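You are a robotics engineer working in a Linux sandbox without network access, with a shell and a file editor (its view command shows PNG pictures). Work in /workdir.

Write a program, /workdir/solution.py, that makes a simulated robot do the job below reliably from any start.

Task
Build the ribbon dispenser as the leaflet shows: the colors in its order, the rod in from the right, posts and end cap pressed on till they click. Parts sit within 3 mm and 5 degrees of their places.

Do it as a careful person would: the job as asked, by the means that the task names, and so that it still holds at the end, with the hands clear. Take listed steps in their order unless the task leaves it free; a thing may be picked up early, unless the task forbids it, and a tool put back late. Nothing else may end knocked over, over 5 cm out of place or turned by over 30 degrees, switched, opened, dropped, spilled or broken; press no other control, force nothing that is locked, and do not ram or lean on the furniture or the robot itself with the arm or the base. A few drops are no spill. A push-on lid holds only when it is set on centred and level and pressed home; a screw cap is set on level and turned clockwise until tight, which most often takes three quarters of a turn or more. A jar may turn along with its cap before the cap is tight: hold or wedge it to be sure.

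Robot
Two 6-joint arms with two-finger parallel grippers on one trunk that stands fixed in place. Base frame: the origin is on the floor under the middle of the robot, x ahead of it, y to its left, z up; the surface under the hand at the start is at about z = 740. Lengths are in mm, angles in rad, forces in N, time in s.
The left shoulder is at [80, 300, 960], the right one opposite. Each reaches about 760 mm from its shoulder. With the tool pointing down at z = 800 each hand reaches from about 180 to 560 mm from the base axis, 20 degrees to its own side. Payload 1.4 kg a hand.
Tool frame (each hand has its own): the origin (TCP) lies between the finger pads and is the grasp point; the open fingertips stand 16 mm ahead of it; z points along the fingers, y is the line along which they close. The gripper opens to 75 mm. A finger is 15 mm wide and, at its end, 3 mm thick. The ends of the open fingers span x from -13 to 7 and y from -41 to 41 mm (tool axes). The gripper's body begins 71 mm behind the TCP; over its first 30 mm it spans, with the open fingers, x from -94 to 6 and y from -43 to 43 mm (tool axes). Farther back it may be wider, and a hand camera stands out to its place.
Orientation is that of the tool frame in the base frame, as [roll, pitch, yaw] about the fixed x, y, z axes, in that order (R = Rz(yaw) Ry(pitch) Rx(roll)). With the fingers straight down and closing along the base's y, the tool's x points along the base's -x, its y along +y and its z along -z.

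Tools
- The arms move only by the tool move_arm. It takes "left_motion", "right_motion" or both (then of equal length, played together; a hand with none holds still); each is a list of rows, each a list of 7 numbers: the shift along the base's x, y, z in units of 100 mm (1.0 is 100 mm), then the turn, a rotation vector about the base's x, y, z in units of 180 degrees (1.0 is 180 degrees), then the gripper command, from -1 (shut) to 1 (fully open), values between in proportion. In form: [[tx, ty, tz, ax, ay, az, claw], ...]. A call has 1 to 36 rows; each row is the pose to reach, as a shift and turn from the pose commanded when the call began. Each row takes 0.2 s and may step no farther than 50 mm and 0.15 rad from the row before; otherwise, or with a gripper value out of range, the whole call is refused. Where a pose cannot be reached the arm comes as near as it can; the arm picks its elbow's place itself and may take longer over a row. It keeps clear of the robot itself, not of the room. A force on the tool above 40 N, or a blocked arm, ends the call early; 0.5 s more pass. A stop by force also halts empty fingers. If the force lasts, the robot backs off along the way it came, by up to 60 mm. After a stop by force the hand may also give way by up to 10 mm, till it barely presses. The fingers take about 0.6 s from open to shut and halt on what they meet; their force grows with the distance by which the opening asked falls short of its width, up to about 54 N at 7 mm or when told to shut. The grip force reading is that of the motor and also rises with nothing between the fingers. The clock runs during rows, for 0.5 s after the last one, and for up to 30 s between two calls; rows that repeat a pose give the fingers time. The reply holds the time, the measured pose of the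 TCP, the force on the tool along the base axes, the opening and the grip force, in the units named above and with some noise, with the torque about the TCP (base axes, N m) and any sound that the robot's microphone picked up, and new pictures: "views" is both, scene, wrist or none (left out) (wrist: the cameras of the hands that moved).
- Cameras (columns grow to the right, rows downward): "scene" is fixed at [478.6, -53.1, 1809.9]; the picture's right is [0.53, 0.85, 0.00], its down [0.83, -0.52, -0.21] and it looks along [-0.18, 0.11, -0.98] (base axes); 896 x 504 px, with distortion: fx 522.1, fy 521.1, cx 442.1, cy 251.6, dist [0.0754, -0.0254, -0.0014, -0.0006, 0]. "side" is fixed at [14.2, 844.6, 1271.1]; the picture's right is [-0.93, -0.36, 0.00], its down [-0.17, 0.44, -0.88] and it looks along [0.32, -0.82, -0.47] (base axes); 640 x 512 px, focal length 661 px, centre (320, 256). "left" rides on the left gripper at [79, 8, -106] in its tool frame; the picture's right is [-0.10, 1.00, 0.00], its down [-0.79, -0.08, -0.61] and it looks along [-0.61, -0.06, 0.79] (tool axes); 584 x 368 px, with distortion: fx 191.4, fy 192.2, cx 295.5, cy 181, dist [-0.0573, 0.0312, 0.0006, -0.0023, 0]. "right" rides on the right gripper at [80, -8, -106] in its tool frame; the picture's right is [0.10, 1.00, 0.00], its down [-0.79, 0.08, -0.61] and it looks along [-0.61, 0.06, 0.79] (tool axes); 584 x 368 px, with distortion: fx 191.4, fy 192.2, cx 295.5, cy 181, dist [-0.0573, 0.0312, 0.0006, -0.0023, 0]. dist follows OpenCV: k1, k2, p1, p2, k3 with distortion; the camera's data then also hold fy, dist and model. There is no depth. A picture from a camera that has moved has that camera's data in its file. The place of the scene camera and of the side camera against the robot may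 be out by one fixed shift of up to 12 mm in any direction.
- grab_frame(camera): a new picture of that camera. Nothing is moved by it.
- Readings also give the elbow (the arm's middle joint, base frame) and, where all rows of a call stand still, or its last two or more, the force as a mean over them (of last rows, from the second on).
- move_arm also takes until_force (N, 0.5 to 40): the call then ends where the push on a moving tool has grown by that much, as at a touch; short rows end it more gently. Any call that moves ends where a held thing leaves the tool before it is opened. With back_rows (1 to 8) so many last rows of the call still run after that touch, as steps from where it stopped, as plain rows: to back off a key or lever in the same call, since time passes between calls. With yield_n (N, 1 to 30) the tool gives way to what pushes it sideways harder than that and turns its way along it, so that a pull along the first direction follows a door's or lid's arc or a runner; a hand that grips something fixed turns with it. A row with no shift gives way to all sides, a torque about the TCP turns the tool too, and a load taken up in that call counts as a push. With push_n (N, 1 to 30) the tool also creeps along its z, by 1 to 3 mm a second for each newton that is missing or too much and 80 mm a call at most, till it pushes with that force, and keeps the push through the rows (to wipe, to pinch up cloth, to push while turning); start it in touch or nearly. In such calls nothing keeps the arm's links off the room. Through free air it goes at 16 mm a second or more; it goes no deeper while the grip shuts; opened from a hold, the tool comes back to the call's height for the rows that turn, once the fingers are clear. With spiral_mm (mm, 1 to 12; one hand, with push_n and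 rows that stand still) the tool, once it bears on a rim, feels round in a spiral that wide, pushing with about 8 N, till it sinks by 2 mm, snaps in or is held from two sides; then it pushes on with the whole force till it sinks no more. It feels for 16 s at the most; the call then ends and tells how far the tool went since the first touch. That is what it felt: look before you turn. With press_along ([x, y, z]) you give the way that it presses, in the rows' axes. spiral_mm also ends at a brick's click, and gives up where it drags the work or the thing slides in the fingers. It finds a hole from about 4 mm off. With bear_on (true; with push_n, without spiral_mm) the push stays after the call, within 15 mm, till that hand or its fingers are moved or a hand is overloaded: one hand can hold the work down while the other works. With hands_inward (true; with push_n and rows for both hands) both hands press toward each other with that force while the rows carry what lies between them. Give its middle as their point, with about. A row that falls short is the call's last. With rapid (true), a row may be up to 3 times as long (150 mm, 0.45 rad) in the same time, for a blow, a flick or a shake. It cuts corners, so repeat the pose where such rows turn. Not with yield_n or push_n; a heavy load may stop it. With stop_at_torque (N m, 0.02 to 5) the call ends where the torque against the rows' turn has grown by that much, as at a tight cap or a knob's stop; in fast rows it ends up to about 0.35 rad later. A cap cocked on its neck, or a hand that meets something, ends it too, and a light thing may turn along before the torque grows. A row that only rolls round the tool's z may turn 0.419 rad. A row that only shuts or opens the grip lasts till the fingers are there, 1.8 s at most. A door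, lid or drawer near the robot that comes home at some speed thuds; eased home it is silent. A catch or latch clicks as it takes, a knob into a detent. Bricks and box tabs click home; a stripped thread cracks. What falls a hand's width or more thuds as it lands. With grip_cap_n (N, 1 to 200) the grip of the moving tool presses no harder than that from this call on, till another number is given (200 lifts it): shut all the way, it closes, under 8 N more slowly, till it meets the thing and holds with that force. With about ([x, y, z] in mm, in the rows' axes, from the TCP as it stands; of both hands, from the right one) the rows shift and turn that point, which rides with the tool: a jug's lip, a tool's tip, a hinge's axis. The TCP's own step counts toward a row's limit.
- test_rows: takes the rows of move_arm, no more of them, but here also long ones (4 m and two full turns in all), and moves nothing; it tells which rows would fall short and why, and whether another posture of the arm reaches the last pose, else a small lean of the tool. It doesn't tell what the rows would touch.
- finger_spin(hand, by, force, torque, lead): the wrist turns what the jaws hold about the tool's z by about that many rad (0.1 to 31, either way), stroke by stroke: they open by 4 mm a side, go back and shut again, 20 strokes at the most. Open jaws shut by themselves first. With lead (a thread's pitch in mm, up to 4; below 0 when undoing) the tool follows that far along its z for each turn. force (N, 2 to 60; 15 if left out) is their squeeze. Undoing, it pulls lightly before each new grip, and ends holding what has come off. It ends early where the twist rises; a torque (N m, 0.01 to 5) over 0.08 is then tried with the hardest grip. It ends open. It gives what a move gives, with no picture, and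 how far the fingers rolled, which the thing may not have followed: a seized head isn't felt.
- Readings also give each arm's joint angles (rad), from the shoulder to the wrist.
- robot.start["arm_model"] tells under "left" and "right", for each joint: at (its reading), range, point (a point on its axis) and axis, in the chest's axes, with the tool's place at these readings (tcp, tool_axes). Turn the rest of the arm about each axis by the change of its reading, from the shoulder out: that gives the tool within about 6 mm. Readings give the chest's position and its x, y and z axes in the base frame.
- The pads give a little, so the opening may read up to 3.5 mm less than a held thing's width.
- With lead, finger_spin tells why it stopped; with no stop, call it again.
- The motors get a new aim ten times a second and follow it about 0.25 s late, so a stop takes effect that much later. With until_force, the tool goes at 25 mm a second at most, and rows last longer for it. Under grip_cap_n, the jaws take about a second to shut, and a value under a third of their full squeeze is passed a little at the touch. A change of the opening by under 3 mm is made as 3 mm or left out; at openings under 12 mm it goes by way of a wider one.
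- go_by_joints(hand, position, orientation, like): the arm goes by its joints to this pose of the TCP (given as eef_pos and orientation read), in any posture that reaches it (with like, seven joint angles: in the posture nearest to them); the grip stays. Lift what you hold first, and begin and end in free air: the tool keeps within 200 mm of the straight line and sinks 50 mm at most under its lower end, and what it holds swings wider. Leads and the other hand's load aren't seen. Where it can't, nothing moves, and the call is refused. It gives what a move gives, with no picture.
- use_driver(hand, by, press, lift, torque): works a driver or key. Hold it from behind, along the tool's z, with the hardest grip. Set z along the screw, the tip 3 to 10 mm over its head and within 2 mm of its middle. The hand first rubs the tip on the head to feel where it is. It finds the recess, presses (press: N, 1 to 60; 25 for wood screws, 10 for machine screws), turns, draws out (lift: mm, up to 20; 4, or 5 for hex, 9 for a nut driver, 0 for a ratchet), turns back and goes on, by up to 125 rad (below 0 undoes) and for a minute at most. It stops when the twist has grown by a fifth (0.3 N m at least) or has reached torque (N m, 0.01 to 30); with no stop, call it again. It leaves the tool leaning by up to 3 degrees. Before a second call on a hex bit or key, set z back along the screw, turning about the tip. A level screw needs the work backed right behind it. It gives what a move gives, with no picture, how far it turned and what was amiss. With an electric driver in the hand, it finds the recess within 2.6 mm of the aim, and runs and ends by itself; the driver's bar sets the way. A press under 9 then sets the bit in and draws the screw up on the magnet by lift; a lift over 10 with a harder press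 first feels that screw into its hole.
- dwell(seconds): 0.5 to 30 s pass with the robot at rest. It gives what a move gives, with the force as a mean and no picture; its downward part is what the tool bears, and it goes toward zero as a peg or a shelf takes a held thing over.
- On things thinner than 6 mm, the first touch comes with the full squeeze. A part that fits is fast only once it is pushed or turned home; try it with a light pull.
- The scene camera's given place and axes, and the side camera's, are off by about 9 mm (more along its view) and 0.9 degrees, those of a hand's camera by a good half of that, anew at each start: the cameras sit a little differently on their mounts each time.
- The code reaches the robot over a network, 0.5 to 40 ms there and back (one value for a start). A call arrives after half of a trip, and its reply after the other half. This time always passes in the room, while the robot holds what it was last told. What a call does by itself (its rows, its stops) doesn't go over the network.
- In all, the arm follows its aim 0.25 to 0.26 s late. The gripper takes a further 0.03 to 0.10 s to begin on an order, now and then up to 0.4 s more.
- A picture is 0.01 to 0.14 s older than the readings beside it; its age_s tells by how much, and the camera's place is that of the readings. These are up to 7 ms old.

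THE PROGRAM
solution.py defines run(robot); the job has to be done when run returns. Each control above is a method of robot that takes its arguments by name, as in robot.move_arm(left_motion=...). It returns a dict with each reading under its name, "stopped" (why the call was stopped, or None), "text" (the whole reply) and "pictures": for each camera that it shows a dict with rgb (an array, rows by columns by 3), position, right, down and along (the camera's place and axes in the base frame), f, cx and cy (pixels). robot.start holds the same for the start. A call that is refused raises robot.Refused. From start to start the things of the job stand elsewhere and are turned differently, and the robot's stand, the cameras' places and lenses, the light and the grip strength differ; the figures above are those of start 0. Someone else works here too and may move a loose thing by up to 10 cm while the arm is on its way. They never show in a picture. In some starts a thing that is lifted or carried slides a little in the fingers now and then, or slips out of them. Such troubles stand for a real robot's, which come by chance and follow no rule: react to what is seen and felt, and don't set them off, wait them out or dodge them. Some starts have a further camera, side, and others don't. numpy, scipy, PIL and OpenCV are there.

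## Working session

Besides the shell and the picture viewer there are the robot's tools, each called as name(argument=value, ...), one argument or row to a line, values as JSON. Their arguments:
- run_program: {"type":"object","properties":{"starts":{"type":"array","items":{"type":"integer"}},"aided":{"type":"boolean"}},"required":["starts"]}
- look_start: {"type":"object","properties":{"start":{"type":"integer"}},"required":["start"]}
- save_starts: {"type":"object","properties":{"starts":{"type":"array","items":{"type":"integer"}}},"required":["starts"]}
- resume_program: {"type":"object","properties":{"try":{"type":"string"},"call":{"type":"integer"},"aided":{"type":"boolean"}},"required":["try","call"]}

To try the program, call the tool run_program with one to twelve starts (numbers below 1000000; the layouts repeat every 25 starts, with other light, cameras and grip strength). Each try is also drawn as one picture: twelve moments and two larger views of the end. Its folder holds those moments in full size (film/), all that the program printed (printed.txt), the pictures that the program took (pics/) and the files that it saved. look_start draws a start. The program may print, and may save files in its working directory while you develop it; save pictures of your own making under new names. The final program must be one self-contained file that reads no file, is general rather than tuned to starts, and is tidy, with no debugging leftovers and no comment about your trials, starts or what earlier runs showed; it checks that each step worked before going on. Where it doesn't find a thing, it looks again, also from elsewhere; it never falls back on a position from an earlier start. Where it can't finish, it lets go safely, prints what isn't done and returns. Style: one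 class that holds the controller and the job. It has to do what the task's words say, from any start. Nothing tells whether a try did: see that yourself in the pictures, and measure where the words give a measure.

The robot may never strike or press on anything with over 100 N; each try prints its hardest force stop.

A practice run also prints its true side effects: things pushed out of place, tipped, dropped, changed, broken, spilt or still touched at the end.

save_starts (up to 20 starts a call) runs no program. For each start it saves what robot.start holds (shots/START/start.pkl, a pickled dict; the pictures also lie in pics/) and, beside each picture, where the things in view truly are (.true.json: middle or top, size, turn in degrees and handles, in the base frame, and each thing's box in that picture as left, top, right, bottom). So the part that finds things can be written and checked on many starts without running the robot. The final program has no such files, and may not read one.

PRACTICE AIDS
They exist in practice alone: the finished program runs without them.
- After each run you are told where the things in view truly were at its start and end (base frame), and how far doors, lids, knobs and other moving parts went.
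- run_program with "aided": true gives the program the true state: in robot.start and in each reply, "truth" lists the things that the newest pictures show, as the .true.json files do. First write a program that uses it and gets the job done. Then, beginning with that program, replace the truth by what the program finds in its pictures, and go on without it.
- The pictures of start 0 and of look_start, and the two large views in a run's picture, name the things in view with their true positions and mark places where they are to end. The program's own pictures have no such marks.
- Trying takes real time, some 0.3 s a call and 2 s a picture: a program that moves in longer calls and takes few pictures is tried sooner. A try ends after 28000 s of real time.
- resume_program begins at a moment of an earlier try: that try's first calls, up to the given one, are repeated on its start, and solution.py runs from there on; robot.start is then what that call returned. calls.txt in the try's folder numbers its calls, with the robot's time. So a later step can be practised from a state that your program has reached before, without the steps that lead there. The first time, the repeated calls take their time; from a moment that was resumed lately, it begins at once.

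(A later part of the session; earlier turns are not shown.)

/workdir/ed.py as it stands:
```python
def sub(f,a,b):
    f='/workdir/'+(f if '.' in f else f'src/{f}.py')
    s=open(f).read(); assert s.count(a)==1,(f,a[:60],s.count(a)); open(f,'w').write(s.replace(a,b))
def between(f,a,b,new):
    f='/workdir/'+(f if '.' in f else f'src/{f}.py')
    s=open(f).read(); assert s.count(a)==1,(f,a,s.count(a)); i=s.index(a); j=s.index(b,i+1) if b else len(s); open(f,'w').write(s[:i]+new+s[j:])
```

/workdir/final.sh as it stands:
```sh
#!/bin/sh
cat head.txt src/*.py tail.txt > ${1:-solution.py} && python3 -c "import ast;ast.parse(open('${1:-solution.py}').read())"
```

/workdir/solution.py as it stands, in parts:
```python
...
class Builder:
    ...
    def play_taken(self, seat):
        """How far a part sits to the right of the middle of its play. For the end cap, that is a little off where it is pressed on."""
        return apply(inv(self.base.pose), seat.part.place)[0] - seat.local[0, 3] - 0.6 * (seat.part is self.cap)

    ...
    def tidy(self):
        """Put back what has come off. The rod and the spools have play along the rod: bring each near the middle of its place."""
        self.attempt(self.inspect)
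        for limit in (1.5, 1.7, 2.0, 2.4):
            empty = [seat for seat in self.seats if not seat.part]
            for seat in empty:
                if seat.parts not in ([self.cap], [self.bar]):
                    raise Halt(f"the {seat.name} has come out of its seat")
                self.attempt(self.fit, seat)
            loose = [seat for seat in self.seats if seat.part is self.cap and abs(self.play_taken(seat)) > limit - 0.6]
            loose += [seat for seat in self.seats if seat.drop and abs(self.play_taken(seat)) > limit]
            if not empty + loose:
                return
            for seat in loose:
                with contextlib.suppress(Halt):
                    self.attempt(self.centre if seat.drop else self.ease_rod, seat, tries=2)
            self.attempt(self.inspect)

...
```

```bash
cd /workdir && python3 - <<'E'
from ed import *
sub('f_job','- 0.6 * (seat.part is self.cap)','- 0.85 * (seat.part is self.cap)')
sub('f_job','abs(self.play_taken(seat)) > limit - 0.6]','abs(self.play_taken(seat)) > limit / 2]')
E
./final.sh && awk 'length>145' solution.py | wc -l; diff final_057.py solution.py; cp -r src src_058; cp solution.py final_058.py
```

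```text
0
2393c2393
<         return apply(inv(self.base.pose), seat.part.place)[0] - seat.local[0, 3] - 0.6 * (seat.part is self.cap)
---
>         return apply(inv(self.base.pose), seat.part.place)[0] - seat.local[0, 3] - 0.85 * (seat.part is self.cap)
2497c2497
<             loose = [seat for seat in self.seats if seat.part is self.cap and abs(self.play_taken(seat)) > limit - 0.6]
---
>             loose = [seat for seat in self.seats if seat.part is self.cap and abs(self.play_taken(seat)) > limit / 2]
```

run_program(
  starts=[146,147,148,149,150,151,152,153,154,155,156,162],
)

```text
start 146: the program ran to its end; ended at 676 s after 379 calls; force stops 0; side effects: none; picture: runs/058_start146/film.png
truly, at the start (base frame, mm): dispenser base middle [399.0, -51.0, 758.0], turned -99.0 degrees; white divider middle [267.0, 356.0, 779.0], turned -91.0 degrees; white divider middle [266.0, 310.0, 779.0], turned -91.0 degrees; white divider middle [265.0, 264.0, 779.0], turned -91.0 degrees; white divider middle [264.0, 218.0, 779.0], turned -91.0 degrees; white divider middle [263.0, 172.0, 779.0], turned -91.0 degrees; pink ribbon spool middle [380.0, 230.0, 776.0], turned -1.0 degrees; green ribbon spool middle [379.0, 166.0, 776.0], turned -1.0 degrees; yellow ribbon spool middle [383.0, 358.0, 776.0], turned -1.0 degrees; purple ribbon spool middle [381.0, 294.0, 776.0], turned -1.0 degrees; spool rod middle [428.0, -318.0, 764.0], turned -177.0 degrees; dark guide bar middle [363.0, -321.0, 760.0], turned -87.0 degrees; rod end cap middle [292.0, -400.0, 759.0], turned 3.0 degrees; brass guide post middle [249.0, -243.0, 756.0], turned -162.0 degrees; brass guide post middle [302.0, -284.0, 756.0], turned -27.0 degrees; spool board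 middle [320.0, 263.0, 750.0], turned -91.0 degrees
truly, at the end (base frame, mm): dispenser base middle [393.0, -11.0, 758.0], turned -88.0 degrees; white divider middle [415.0, -94.0, 785.0], turned 92.0 degrees; white divider middle [414.0, -52.0, 785.0], turned -88.0 degrees; white divider middle [413.0, -10.0, 785.0], turned -88.0 degrees; white divider middle [411.0, 32.0, 785.0], turned -88.0 degrees; white divider middle [410.0, 72.0, 785.0], turned -88.0 degrees; pink ribbon spool middle [411.0, 53.0, 794.0], turned 2.0 degrees; green ribbon spool middle [412.0, 12.0, 794.0], turned 2.0 degrees; yellow ribbon spool middle [414.0, -32.0, 794.0], turned 2.0 degrees; purple ribbon spool middle [414.0, -73.0, 794.0], turned 1.0 degrees; spool rod middle [412.0, -11.0, 794.0], turned -178.0 degrees; dark guide bar middle [345.0, -12.0, 791.0], turned 92.0 degrees; rod end cap middle [409.0, 90.0, 794.0], turned 3.0 degrees; brass guide post middle [348.0, -96.0, 781.0], turned 60.0 degrees; brass guide post middle [343.0, 72.0, 781.0], turned -109.0 degrees; rod board middle [357.0, -321.0, 752.0], turned -87.0 degrees
The dispenser is built.

start 147: the program ran to its end; ended at 615 s after 346 calls; force stops 0; side effects: none; picture: runs/058_start147/film.png
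truly, at the start (base frame, mm): dispenser base middle [403.0, -40.0, 758.0], turned 148.0 degrees; white divider middle [369.0, 361.0, 779.0], turned -92.0 degrees; white divider middle [367.0, 315.0, 779.0], turned -92.0 degrees; white divider middle [366.0, 269.0, 779.0], turned -92.0 degrees; white divider middle [365.0, 223.0, 779.0], turned -92.0 degrees; white divider middle [363.0, 177.0, 779.0], turned -92.0 degrees; pink ribbon spool middle [481.0, 234.0, 776.0], turned -2.0 degrees; green ribbon spool middle [479.0, 170.0, 776.0], turned -2.0 degrees; yellow ribbon spool middle [485.0, 362.0, 776.0], turned -2.0 degrees; purple ribbon spool middle [483.0, 298.0, 776.0], turned -2.0 degrees; spool rod middle [510.0, -316.0, 764.0], turned -169.0 degrees; dark guide bar middle [446.0, -328.0, 760.0], turned -79.0 degrees; rod end cap middle [387.0, -417.0, 759.0], turned 11.0 degrees; brass guide post middle [337.0, -267.0, 756.0], turned 45.0 degrees; brass guide post middle [349.0, -302.0, 756.0], turned 1.0 degrees; spool board middle [421.0, 268.0, 750.0], turned -92.0 degrees
truly, at the end (base frame, mm): dispenser base middle [388.0, -8.0, 758.0], turned -91.0 degrees; white divider middle [405.0, -92.0, 785.0], turned -91.0 degrees; white divider middle [406.0, -50.0, 785.0], turned -91.0 degrees; white divider middle [407.0, -8.0, 785.0], turned -91.0 degrees; white divider middle [408.0, 34.0, 785.0], turned -91.0 degrees; white divider middle [409.0, 75.0, 785.0], turned -91.0 degrees; pink ribbon spool middle [409.0, 56.0, 794.0], turned -1.0 degrees; green ribbon spool middle [408.0, 13.0, 794.0], turned -1.0 degrees; yellow ribbon spool middle [406.0, -28.0, 794.0], turned -1.0 degrees; purple ribbon spool middle [407.0, -71.0, 794.0], turned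 -1.0 degrees; spool rod middle [406.0, -8.0, 794.0], turned 179.0 degrees; dark guide bar middle [340.0, -6.0, 791.0], turned 89.0 degrees; rod end cap middle [408.0, 93.0, 794.0], turned 179.0 degrees; brass guide post middle [341.0, 77.0, 781.0], turned 70.0 degrees; brass guide post middle [338.0, -91.0, 781.0], turned 88.0 degrees; rod board middle [439.0, -330.0, 752.0], turned -79.0 degrees
The dispenser is built.

start 148: the program ran to its end; ended at 739 s after 398 calls; force stops 0; side effects: none; picture: runs/058_start148/film.png
truly, at the start (base frame, mm): dispenser base middle [401.0, 89.0, 758.0], turned -100.0 degrees; white divider middle [235.0, 471.0, 779.0], turned -79.0 degrees; white divider middle [243.0, 426.0, 779.0], turned -79.0 degrees; white divider middle [252.0, 380.0, 779.0], turned -79.0 degrees; white divider middle [261.0, 335.0, 779.0], turned -79.0 degrees; white divider middle [269.0, 290.0, 779.0], turned -79.0 degrees; pink ribbon spool middle [372.0, 371.0, 776.0], turned 11.0 degrees; green ribbon spool middle [384.0, 308.0, 776.0], turned 11.0 degrees; yellow ribbon spool middle [348.0, 496.0, 776.0], turned 11.0 degrees; purple ribbon spool middle [360.0, 433.0, 776.0], turned 11.0 degrees; spool rod middle [434.0, -232.0, 764.0], turned -156.0 degrees; dark guide bar middle [374.0, -257.0, 760.0], turned -66.0 degrees; rod end cap middle [334.0, -356.0, 759.0], turned 24.0 degrees; brass guide post middle [241.0, -189.0, 756.0], turned -20.0 degrees; brass guide post middle [240.0, -244.0, 756.0], turned 167.0 degrees; spool board middle [306.0, 391.0, 750.0], turned -79.0 degrees
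truly, at the end (base frame, mm): dispenser base middle [393.0, 36.0, 758.0], turned -89.0 degrees; white divider middle [413.0, -47.0, 785.0], turned -89.0 degrees; white divider middle [413.0, -6.0, 785.0], turned -89.0 degrees; white divider middle [413.0, 37.0, 785.0], turned -89.0 degrees; white divider middle [412.0, 78.0, 785.0], turned -89.0 degrees; white divider middle [412.0, 120.0, 785.0], turned -89.0 degrees; pink ribbon spool middle [413.0, 101.0, 794.0], turned 0.0 degrees; green ribbon spool middle [413.0, 57.0, 794.0], turned 1.0 degrees; yellow ribbon spool middle [413.0, 16.0, 794.0], turned 1.0 degrees; purple ribbon spool middle [414.0, -25.0, 794.0], turned 1.0 degrees; spool rod middle [411.0, 36.0, 794.0], turned -179.0 degrees; dark guide bar middle [345.0, 36.0, 791.0], turned 91.0 degrees; rod end cap middle [410.0, 137.0, 794.0], turned 1.0 degrees; brass guide post middle [346.0, -48.0, 781.0], turned 107.0 degrees; brass guide post middle [344.0, 120.0, 781.0], turned 155.0 degrees; spool board middle [306.0, 391.0, 750.0], turned -79.0 degrees
The dispenser is built.

start 149: the program ran to its end; ended at 595 s after 348 calls; force stops 0; side effects: none; picture: runs/058_start149/film.png
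truly, at the start (base frame, mm): dispenser base middle [482.0, 9.0, 758.0], turned -83.0 degrees; white divider middle [385.0, 420.0, 779.0], turned -84.0 degrees; white divider middle [390.0, 375.0, 779.0], turned -84.0 degrees; white divider middle [394.0, 329.0, 779.0], turned -84.0 degrees; white divider middle [399.0, 283.0, 779.0], turned -84.0 degrees; white divider middle [404.0, 237.0, 779.0], turned -84.0 degrees; pink ribbon spool middle [513.0, 309.0, 776.0], turned 6.0 degrees; green ribbon spool middle [519.0, 245.0, 776.0], turned 6.0 degrees; yellow ribbon spool middle [500.0, 436.0, 776.0], turned 6.0 degrees; purple ribbon spool middle [506.0, 372.0, 776.0], turned 6.0 degrees; spool rod middle [574.0, -282.0, 764.0], turned -180.0 degrees; dark guide bar middle [508.0, -281.0, 760.0], turned -90.0 degrees; rod end cap middle [433.0, -357.0, 759.0], turned 0.0 degrees; brass guide post middle [395.0, -197.0, 756.0], turned 140.0 degrees; brass guide post middle [415.0, -300.0, 756.0], turned 2.0 degrees; spool board middle [449.0, 334.0, 750.0], turned -84.0 degrees
truly, at the end (base frame, mm): dispenser base middle [401.0, 15.0, 758.0], turned -90.0 degrees; white divider middle [421.0, -68.0, 785.0], turned -89.0 degrees; white divider middle [421.0, -27.0, 785.0], turned -90.0 degrees; white divider middle [420.0, 15.0, 785.0], turned -90.0 degrees; white divider middle [420.0, 57.0, 785.0], turned -90.0 degrees; white divider middle [421.0, 99.0, 785.0], turned -90.0 degrees; pink ribbon spool middle [419.0, 79.0, 794.0], turned 0.0 degrees; green ribbon spool middle [420.0, 35.0, 794.0], turned 0.0 degrees; yellow ribbon spool middle [420.0, -5.0, 794.0], turned 0.0 degrees; purple ribbon spool middle [421.0, -46.0, 794.0], turned -1.0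 degrees; spool rod middle [421.0, 15.0, 794.0], turned 0.0 degrees; dark guide bar middle [353.0, 15.0, 791.0], turned 90.0 degrees; rod end cap middle [421.0, 116.0, 794.0], turned 0.0 degrees; brass guide post middle [352.0, 99.0, 781.0], turned -77.0 degrees; brass guide post middle [353.0, -69.0, 781.0], turned -57.0 degrees; rod board middle [502.0, -282.0, 752.0], turned -90.0 degrees
The dispenser is built.

start 150: the program ran to its end; ended at 1088 s after 549 calls; force stops 0; side effects: none; picture: runs/058_start150/film.png
truly, at the start (base frame, mm): dispenser base middle [324.0, 21.0, 758.0], turned -7.0 degrees; white divider middle [262.0, 417.0, 779.0], turned -79.0 degrees; white divider middle [271.0, 371.0, 779.0], turned -79.0 degrees; white divider middle [280.0, 326.0, 779.0], turned -79.0 degrees; white divider middle [289.0, 281.0, 779.0], turned -79.0 degrees; white divider middle [298.0, 236.0, 779.0], turned -79.0 degrees; pink ribbon spool middle [400.0, 318.0, 776.0], turned 11.0 degrees; green ribbon spool middle [413.0, 255.0, 776.0], turned 11.0 degrees; yellow ribbon spool middle [375.0, 443.0, 776.0], turned 11.0 degrees; purple ribbon spool middle [388.0, 380.0, 776.0], turned 11.0 degrees; spool rod middle [441.0, -265.0, 764.0], turned -174.0 degrees; dark guide bar middle [375.0, -270.0, 760.0], turned -84.0 degrees; rod end cap middle [307.0, -352.0, 759.0], turned 6.0 degrees; brass guide post middle [273.0, -201.0, 756.0], turned 145.0 degrees; brass guide post middle [306.0, -282.0, 756.0], turned -117.0 degrees; spool board middle [334.0, 337.0, 750.0], turned -79.0 degrees
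truly, at the end (base frame, mm): dispenser base middle [389.0, 7.0, 758.0], turned -91.0 degrees; white divider middle [409.0, 90.0, 785.0], turned 89.0 degrees; white divider middle [409.0, -35.0, 785.0], turned -91.0 degrees; white divider middle [409.0, 7.0, 785.0], turned -91.0 degrees; white divider middle [409.0, 49.0, 785.0], turned -91.0 degrees; white divider middle [408.0, -76.0, 785.0], turned -91.0 degrees; pink ribbon spool middle [409.0, 71.0, 794.0], turned -1.0 degrees; green ribbon spool middle [409.0, 30.0, 794.0], turned -1.0 degrees; yellow ribbon spool middle [408.0, -15.0, 794.0], turned -1.0 degrees; purple ribbon spool middle [409.0, -56.0, 794.0], turned -1.0 degrees; spool rod middle [408.0, 6.0, 794.0], turned 180.0 degrees; dark guide bar middle [340.0, 9.0, 791.0], turned 89.0 degrees; rod end cap middle [408.0, 107.0, 794.0], turned -180.0 degrees; brass guide post middle [340.0, -76.0, 781.0], turned 157.0 degrees; brass guide post middle [342.0, 92.0, 781.0], turned -31.0 degrees; rod board middle [370.0, -271.0, 752.0], turned -84.0 degrees
The dispenser is built.

start 151: the program ran to its end; ended at 757 s after 429 calls; force stops 0; side effects: none; picture: runs/058_start151/film.png
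truly, at the start (base frame, mm): dispenser base middle [548.0, -12.0, 758.0], turned -163.0 degrees; white divider middle [446.0, 401.0, 779.0], turned -91.0 degrees; white divider middle [445.0, 355.0, 779.0], turned -91.0 degrees; white divider middle [444.0, 309.0, 779.0], turned -91.0 degrees; white divider middle [443.0, 263.0, 779.0], turned -91.0 degrees; white divider middle [443.0, 217.0, 779.0], turned -91.0 degrees; pink ribbon spool middle [559.0, 275.0, 776.0], turned -1.0 degrees; green ribbon spool middle [558.0, 211.0, 776.0], turned -1.0 degrees; yellow ribbon spool middle [562.0, 403.0, 776.0], turned -1.0 degrees; purple ribbon spool middle [561.0, 339.0, 776.0], turned -1.0 degrees; spool rod middle [626.0, -281.0, 764.0], turned -174.0 degrees; dark guide bar middle [561.0, -287.0, 760.0], turned -84.0 degrees; rod end cap middle [493.0, -369.0, 759.0], turned 6.0 degrees; brass guide post middle [446.0, -214.0, 756.0], turned -104.0 degrees; brass guide post middle [473.0, -289.0, 756.0], turned -121.0 degrees; rod board middle [556.0, -288.0, 752.0], turned -84.0 degrees
truly, at the end (base frame, mm): dispenser base middle [476.0, 13.0, 758.0], turned -92.0 degrees; white divider middle [493.0, -72.0, 785.0], turned -92.0 degrees; white divider middle [494.0, -30.0, 785.0], turned -92.0 degrees; white divider middle [496.0, 12.0, 785.0], turned -92.0 degrees; white divider middle [497.0, 54.0, 785.0], turned -92.0 degrees; white divider middle [498.0, 96.0, 785.0], turned -92.0 degrees; pink ribbon spool middle [499.0, 75.0, 794.0], turned 178.0 degrees; green ribbon spool middle [495.0, 32.0, 794.0], turned -2.0 degrees; yellow ribbon spool middle [494.0, -9.0, 794.0], turned -2.0 degrees; purple ribbon spool middle [493.0, -50.0, 794.0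], turned -2.0 degrees; spool rod middle [497.0, 12.0, 794.0], turned 178.0 degrees; dark guide bar middle [427.0, 14.0, 791.0], turned 88.0 degrees; rod end cap middle [500.0, 113.0, 794.0], turned -2.0 degrees; brass guide post middle [425.0, -70.0, 781.0], turned -41.0 degrees; brass guide post middle [431.0, 98.0, 781.0], turned -84.0 degrees; rod board middle [555.0, -288.0, 752.0], turned -84.0 degrees
The dispenser is built.

start 152: the program ran to its end; ended at 780 s after 424 calls; force stops 0; side effects: none; picture: runs/058_start152/film.png
truly, at the start (base frame, mm): dispenser base middle [420.0, -26.0, 758.0], turned -28.0 degrees; white divider middle [353.0, 377.0, 779.0], turned -103.0 degrees; white divider middle [343.0, 333.0, 779.0], turned -103.0 degrees; white divider middle [332.0, 288.0, 779.0], turned -103.0 degrees; white divider middle [322.0, 243.0, 779.0], turned -103.0 degrees; white divider middle [312.0, 198.0, 779.0], turned -103.0 degrees; pink ribbon spool middle [438.0, 230.0, 776.0], turned -13.0 degrees; green ribbon spool middle [424.0, 168.0, 776.0], turned -13.0 degrees; yellow ribbon spool middle [467.0, 355.0, 776.0], turned -13.0 degrees; purple ribbon spool middle [452.0, 293.0, 776.0], turned -13.0 degrees; spool rod middle [515.0, -312.0, 764.0], turned 176.0 degrees; dark guide bar middle [450.0, -306.0, 760.0], turned -94.0 degrees; rod end cap middle [369.0, -375.0, 759.0], turned -4.0 degrees; brass guide post middle [381.0, -220.0, 763.0], turned 86.0 degrees; brass guide post middle [361.0, -285.0, 756.0], turned 5.0 degrees; rod board middle [445.0, -305.0, 752.0], turned -94.0 degrees
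truly, at the end (base frame, mm): dispenser base middle [402.0, -6.0, 758.0], turned -85.0 degrees; white divider middle [430.0, -87.0, 785.0], turned -85.0 degrees; white divider middle [426.0, -46.0, 785.0], turned -85.0 degrees; white divider middle [422.0, -4.0, 785.0], turned -85.0 degrees; white divider middle [418.0, 38.0, 785.0], turned -85.0 degrees; white divider middle [414.0, 79.0, 785.0], turned -85.0 degrees; pink ribbon spool middle [416.0, 59.0, 794.0], turned 5.0 degrees; green ribbon spool middle [420.0, 19.0, 794.0], turned 5.0 degrees; yellow ribbon spool middle [424.0, -26.0, 794.0], turned 5.0 degrees; purple ribbon spool middle [428.0, -64.0, 794.0], turned 5.0 degrees; spool rod middle [422.0, -4.0, 794.0], turned -175.0 degrees; dark guide bar middle [354.0, -10.0, 791.0], turned 95.0 degrees; rod end cap middle [413.0, 97.0, 794.0], turned -175.0 degrees; brass guide post middle [362.0, -94.0, 781.0], turned 36.0 degrees; brass guide post middle [346.0, 73.0, 781.0], turned 13.0 degrees; rod board middle [445.0, -305.0, 752.0], turned -94.0 degrees
The dispenser is built.

start 153: the program ran to its end; ended at 950 s after 498 calls; force stops 0; side effects: none; picture: runs/058_start153/film.png
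truly, at the start (base frame, mm): dispenser base middle [348.0, -13.0, 758.0], turned -165.0 degrees; white divider middle [258.0, 431.0, 779.0], turned -89.0 degrees; white divider middle [259.0, 385.0, 779.0], turned -89.0 degrees; white divider middle [260.0, 339.0, 779.0], turned -89.0 degrees; white divider middle [261.0, 293.0, 779.0], turned -89.0 degrees; white divider middle [263.0, 247.0, 779.0], turned -89.0 degrees; pink ribbon spool middle [377.0, 310.0, 776.0], turned 1.0 degrees; green ribbon spool middle [379.0, 246.0, 776.0], turned 1.0 degrees; yellow ribbon spool middle [374.0, 438.0, 776.0], turned 1.0 degrees; purple ribbon spool middle [375.0, 374.0, 776.0], turned 1.0 degrees; spool rod middle [433.0, -279.0, 764.0], turned -179.0 degrees; dark guide bar middle [367.0, -279.0, 760.0], turned -89.0 degrees; rod end cap middle [293.0, -355.0, 759.0], turned 1.0 degrees; brass guide post middle [267.0, -227.0, 756.0], turned -12.0 degrees; brass guide post middle [289.0, -250.0, 756.0], turned 37.0 degrees; spool board middle [315.0, 340.0, 750.0], turned -89.0 degrees
truly, at the end (base frame, mm): dispenser base middle [395.0, 2.0, 758.0], turned -91.0 degrees; white divider middle [414.0, -82.0, 785.0], turned 89.0 degrees; white divider middle [414.0, -41.0, 785.0], turned -91.0 degrees; white divider middle [415.0, 1.0, 785.0], turned -91.0 degrees; white divider middle [415.0, 44.0, 785.0], turned -91.0 degrees; white divider middle [416.0, 85.0, 785.0], turned -91.0 degrees; pink ribbon spool middle [416.0, 66.0, 794.0], turned -1.0 degrees; green ribbon spool middle [416.0, 23.0, 794.0], turned -1.0 degrees; yellow ribbon spool middle [416.0, -18.0, 794.0], turned -1.0 degrees; purple ribbon spool middle [415.0, -60.0, 794.0], turned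 -1.0 degrees; spool rod middle [414.0, 1.0, 794.0], turned -1.0 degrees; dark guide bar middle [347.0, 3.0, 791.0], turned -91.0 degrees; rod end cap middle [415.0, 102.0, 794.0], turned -1.0 degrees; brass guide post middle [346.0, -81.0, 781.0], turned 110.0 degrees; brass guide post middle [349.0, 87.0, 781.0], turned 170.0 degrees; rod board middle [362.0, -279.0, 752.0], turned -89.0 degrees
The dispenser is built.

start 154: the program ran to its end; ended at 682 s after 412 calls; force stops 0; side effects: none; picture: runs/058_start154/film.png
truly, at the start (base frame, mm): dispenser base middle [495.0, 178.0, 758.0], turned 101.0 degrees; white divider middle [363.0, 549.0, 779.0], turned -87.0 degrees; white divider middle [365.0, 503.0, 779.0], turned -87.0 degrees; white divider middle [367.0, 457.0, 779.0], turned -87.0 degrees; white divider middle [370.0, 411.0, 779.0], turned -87.0 degrees; white divider middle [372.0, 365.0, 779.0], turned -87.0 degrees; pink ribbon spool middle [485.0, 431.0, 776.0], turned 3.0 degrees; green ribbon spool middle [488.0, 367.0, 776.0], turned 3.0 degrees; yellow ribbon spool middle [478.0, 559.0, 776.0], turned 3.0 degrees; purple ribbon spool middle [482.0, 495.0, 776.0], turned 3.0 degrees; spool rod middle [521.0, -125.0, 764.0], turned -161.0 degrees; dark guide bar middle [459.0, -145.0, 760.0], turned -71.0 degrees; rod end cap middle [412.0, -241.0, 759.0], turned 19.0 degrees; brass guide post middle [381.0, -80.0, 756.0], turned -52.0 degrees; brass guide post middle [387.0, -147.0, 756.0], turned 155.0 degrees; spool board middle [422.0, 460.0, 750.0], turned -87.0 degrees
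truly, at the end (base frame, mm): dispenser base middle [374.0, 111.0, 758.0], turned -93.0 degrees; white divider middle [390.0, 26.0, 785.0], turned -93.0 degrees; white divider middle [392.0, 68.0, 785.0], turned -92.0 degrees; white divider middle [394.0, 110.0, 785.0], turned -92.0 degrees; white divider middle [396.0, 152.0, 785.0], turned -92.0 degrees; white divider middle [397.0, 193.0, 785.0], turned -92.0 degrees; pink ribbon spool middle [398.0, 173.0, 794.0], turned 177.0 degrees; green ribbon spool middle [395.0, 131.0, 794.0], turned 178.0 degrees; yellow ribbon spool middle [392.0, 89.0, 794.0], turned 177.0 degrees; purple ribbon spool middle [392.0, 48.0, 794.0], turned 177.0 degrees; spool rod middle [393.0, 109.0, 794.0], turned 177.0 degrees; dark guide bar middle [326.0, 113.0, 791.0], turned -93.0 degrees; rod end cap middle [397.0, 210.0, 794.0], turned -2.0 degrees; brass guide post middle [330.0, 197.0, 781.0], turned -13.0 degrees; brass guide post middle [323.0, 29.0, 781.0], turned -108.0 degrees; spool board middle [422.0, 459.0, 750.0], turned -87.0 degrees
The dispenser is built.

start 155: the program ran to its end; ended at 667 s after 395 calls; force stops 0; side effects: none; picture: runs/058_start155/film.png
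truly, at the start (base frame, mm): dispenser base middle [448.0, 0.0, 758.0], turned 166.0 degrees; white divider middle [353.0, 403.0, 779.0], turned -77.0 degrees; white divider middle [363.0, 359.0, 779.0], turned -77.0 degrees; white divider middle [374.0, 314.0, 779.0], turned -77.0 degrees; white divider middle [384.0, 269.0, 779.0], turned -77.0 degrees; white divider middle [395.0, 224.0, 779.0], turned -77.0 degrees; pink ribbon spool middle [494.0, 309.0, 776.0], turned 13.0 degrees; green ribbon spool middle [509.0, 247.0, 776.0], turned 13.0 degrees; yellow ribbon spool middle [464.0, 434.0, 776.0], turned 13.0 degrees; purple ribbon spool middle [479.0, 372.0, 776.0], turned 13.0 degrees; spool rod middle [549.0, -281.0, 764.0], turned 169.0 degrees; dark guide bar middle [485.0, -268.0, 760.0], turned -101.0 degrees; rod end cap middle [396.0, -327.0, 759.0], turned -11.0 degrees; brass guide post middle [393.0, -186.0, 756.0], turned -45.0 degrees; brass guide post middle [441.0, -213.0, 756.0], turned 168.0 degrees; rod board middle [480.0, -267.0, 752.0], turned -101.0 degrees
truly, at the end (base frame, mm): dispenser base middle [396.0, 20.0, 758.0], turned -92.0 degrees; white divider middle [412.0, -63.0, 785.0], turned -92.0 degrees; white divider middle [413.0, -23.0, 785.0], turned -92.0 degrees; white divider middle [415.0, 19.0, 785.0], turned -92.0 degrees; white divider middle [417.0, 61.0, 785.0], turned -92.0 degrees; white divider middle [418.0, 102.0, 785.0], turned -92.0 degrees; pink ribbon spool middle [418.0, 81.0, 794.0], turned 178.0 degrees; green ribbon spool middle [417.0, 42.0, 794.0], turned 178.0 degrees; yellow ribbon spool middle [414.0, -2.0, 794.0], turned -2.0 degrees; purple ribbon spool middle [413.0, -43.0, 794.0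], turned -2.0 degrees; spool rod middle [414.0, 19.0, 794.0], turned 178.0 degrees; dark guide bar middle [347.0, 21.0, 791.0], turned -92.0 degrees; rod end cap middle [418.0, 120.0, 794.0], turned -2.0 degrees; brass guide post middle [344.0, -62.0, 781.0], turned -161.0 degrees; brass guide post middle [351.0, 105.0, 781.0], turned -54.0 degrees; rod board middle [480.0, -267.0, 752.0], turned -101.0 degrees
The dispenser is built.

start 156: the program ran to its end; ended at 789 s after 461 calls; force stops 0; side effects: none; picture: runs/058_start156/film.png
truly, at the start (base frame, mm): dispenser base middle [361.0, 76.0, 758.0], turned 156.0 degrees; white divider middle [320.0, 447.0, 779.0], turned -85.0 degrees; white divider middle [323.0, 401.0, 779.0], turned -85.0 degrees; white divider middle [327.0, 355.0, 779.0], turned -85.0 degrees; white divider middle [331.0, 309.0, 779.0], turned -85.0 degrees; white divider middle [335.0, 264.0, 779.0], turned -85.0 degrees; pink ribbon spool middle [445.0, 333.0, 776.0], turned 5.0 degrees; green ribbon spool middle [451.0, 269.0, 776.0], turned 5.0 degrees; yellow ribbon spool middle [435.0, 460.0, 776.0], turned 5.0 degrees; purple ribbon spool middle [440.0, 397.0, 776.0], turned 5.0 degrees; spool rod middle [466.0, -189.0, 764.0], turned -173.0 degrees; dark guide bar middle [401.0, -196.0, 760.0], turned -83.0 degrees; rod end cap middle [335.0, -279.0, 759.0], turned 7.0 degrees; brass guide post middle [264.0, -160.0, 748.0], turned -178.0 degrees; brass guide post middle [342.0, -161.0, 756.0], turned 28.0 degrees; spool board middle [382.0, 360.0, 750.0], turned -85.0 degrees
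truly, at the end (base frame, mm): dispenser base middle [384.0, 78.0, 758.0], turned -88.0 degrees; white divider middle [406.0, -6.0, 785.0], turned -88.0 degrees; white divider middle [405.0, 36.0, 785.0], turned -88.0 degrees; white divider middle [403.0, 78.0, 785.0], turned -88.0 degrees; white divider middle [402.0, 120.0, 785.0], turned -88.0 degrees; white divider middle [401.0, 161.0, 785.0], turned -88.0 degrees; pink ribbon spool middle [401.0, 141.0, 794.0], turned 3.0 degrees; green ribbon spool middle [403.0, 99.0, 794.0], turned 2.0 degrees; yellow ribbon spool middle [405.0, 58.0, 794.0], turned -178.0 degrees; purple ribbon spool middle [406.0, 17.0, 794.0], turned 2.0 degrees; spool rod middle [403.0, 77.0, 794.0], turned 2.0 degrees; dark guide bar middle [336.0, 76.0, 791.0], turned -88.0 degrees; rod end cap middle [399.0, 178.0, 794.0], turned 2.0 degrees; brass guide post middle [333.0, 160.0, 781.0], turned -21.0 degrees; brass guide post middle [339.0, -8.0, 781.0], turned -158.0 degrees; spool board middle [382.0, 360.0, 750.0], turned -85.0 degrees
Not done: rod

start 162: the program ran to its end; ended at 619 s after 353 calls; force stops 0; side effects: none; picture: runs/058_start162/film.png
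truly, at the start (base frame, mm): dispenser base middle [348.0, 60.0, 758.0], turned 133.0 degrees; white divider middle [322.0, 479.0, 779.0], turned -86.0 degrees; white divider middle [325.0, 433.0, 779.0], turned -86.0 degrees; white divider middle [328.0, 387.0, 779.0], turned -86.0 degrees; white divider middle [331.0, 341.0, 779.0], turned -86.0 degrees; white divider middle [334.0, 296.0, 779.0], turned -86.0 degrees; pink ribbon spool middle [446.0, 363.0, 776.0], turned 4.0 degrees; green ribbon spool middle [450.0, 299.0, 776.0], turned 4.0 degrees; yellow ribbon spool middle [438.0, 491.0, 776.0], turned 4.0 degrees; purple ribbon spool middle [442.0, 427.0, 776.0], turned 4.0 degrees; spool rod middle [488.0, -239.0, 764.0], turned -180.0 degrees; dark guide bar middle [422.0, -238.0, 760.0], turned -90.0 degrees; rod end cap middle [347.0, -313.0, 759.0], turned 0.0 degrees; brass guide post middle [347.0, -158.0, 763.0], turned 90.0 degrees; brass guide post middle [348.0, -198.0, 756.0], turned -162.0 degrees; spool board middle [383.0, 391.0, 750.0], turned -86.0 degrees
truly, at the end (base frame, mm): dispenser base middle [390.0, 36.0, 758.0], turned -91.0 degrees; white divider middle [408.0, -49.0, 785.0], turned -91.0 degrees; white divider middle [409.0, -6.0, 785.0], turned -91.0 degrees; white divider middle [410.0, 35.0, 785.0], turned -91.0 degrees; white divider middle [410.0, 78.0, 785.0], turned -91.0 degrees; white divider middle [411.0, 120.0, 785.0], turned -91.0 degrees; pink ribbon spool middle [411.0, 97.0, 794.0], turned -2.0 degrees; green ribbon spool middle [409.0, 58.0, 794.0], turned -1.0 degrees; yellow ribbon spool middle [409.0, 15.0, 794.0], turned -1.0 degrees; purple ribbon spool middle [409.0, -25.0, 794.0], turned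 -1.0 degrees; spool rod middle [409.0, 35.0, 794.0], turned -1.0 degrees; dark guide bar middle [342.0, 37.0, 791.0], turned -91.0 degrees; rod end cap middle [411.0, 136.0, 794.0], turned -1.0 degrees; brass guide post middle [344.0, 121.0, 781.0], turned -152.0 degrees; brass guide post middle [340.0, -47.0, 781.0], turned -151.0 degrees; spool board middle [383.0, 391.0, 750.0], turned -86.0 degrees
The dispenser is built.
```

```bash
cd /workdir && ls && cmp solution.py final_058.py && wc -l solution.py && ls src && for d in runs/058_*; do echo $d; awk 'NR>3' $d/calls.txt | grep "dwell\|go_by"; cat $d/printed.txt; done
```

```text
all.py
armfit.py
armfit2.py
ba.py
crop.py
dev.py
devv.py
e1.py
e2.py
e3.py
e4.py
ed.py
ev.sh
ev2.sh
explib.py
final.sh
final_044.py
final_049.py
final_053.py
final_057.py
final_058.py
geofit.py
head.txt
kin.py
lg.sh
lh.sh
meas049.py
meas053.py
meas057.py
mk.sh
mont.py
mont53.py
off.py
pics
resume.txt
runs
scan.py
shots
solution.py
sp1.py
sp2.py
sp3.py
src
src_025
src_030
src_032
src_035
src_038
src_042
src_043
src_046
src_049
src_053
src_057
src_058
src_old
start0
t1.py
t10.py
t11.py
t12.py
t13.py
t14.py
t15.py
t16.py
t17.py
t18.py
t19.py
t2.py
t20.py
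t21.py
t22.py
t23.py
t24.py
t25.py
t26.py
t27.py
t28.py
t29.py
t3.py
t30.py
t31.py
t32.py
t33.py
t34.py
t35.py
t36.py
t37.py
t38.py
t39.py
t4.py
t40.py
t41.py
t42.py
t43.py
t44.py
t45.py
t46.py
t47.py
t48.py
t49.py
t5.py
t50.py
t51.py
t52.py
t53.py
t54.py
t55.py
t56.py
t57.py
t58.py
t59.py
t6.py
t60.py
t61.py
t62.py
t63.py
t64.py
t65.py
t66.py
t67.py
t68.py
t69.py
t7.py
t70.py
t71.py
t72.py
t73.py
t74.py
t8.py
t80.py
t81.py
t9.py
tail.txt
tmp
tr.py
x1.py
x10.py
x11.py
x12.py
x13.py
x14.py
x15.py
x2.py
x3.py
x4.py
x5.py
x51.py
x52.py
x53.py
x6.py
x7.py
x8.py
x9.py
xlib.py
zoom.py
2533 solution.py
a_geo.py
b_arm.py
b_shapes.py
c_view.py
c_wfind.py
c_wparts.py
d_belief.py
d_ground.py
e_control.py
f_job.py
runs/058_start146
The dispenser is built.
runs/058_start147
The dispenser is built.
runs/058_start148
The dispenser is built.
runs/058_start149
The dispenser is built.
runs/058_start150
43 88.2 s dwell
45 90.3 s go_by_joints
47 92.2 s go_by_joints
129 256.2 s dwell
179 326.3 s dwell
181 328.2 s go_by_joints
183 330.1 s go_by_joints
316 586.2 s dwell
318 588.1 s go_by_joints
320 591.5 s go_by_joints
The dispenser is built.
runs/058_start151
The dispenser is built.
runs/058_start152
192 295.3 s dwell
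194 297.1 s go_by_joints
196 299.4 s go_by_joints
The dispenser is built.
runs/058_start153
353 649.2 s dwell
355 651.9 s go_by_joints
357 653.8 s go_by_joints
The dispenser is built.
runs/058_start154
139 205.8 s dwell
The dispenser is built.
runs/058_start155
The dispenser is built.
runs/058_start156
Not done: rod
runs/058_start162
97 153.2 s dwell
The dispenser is built.
```

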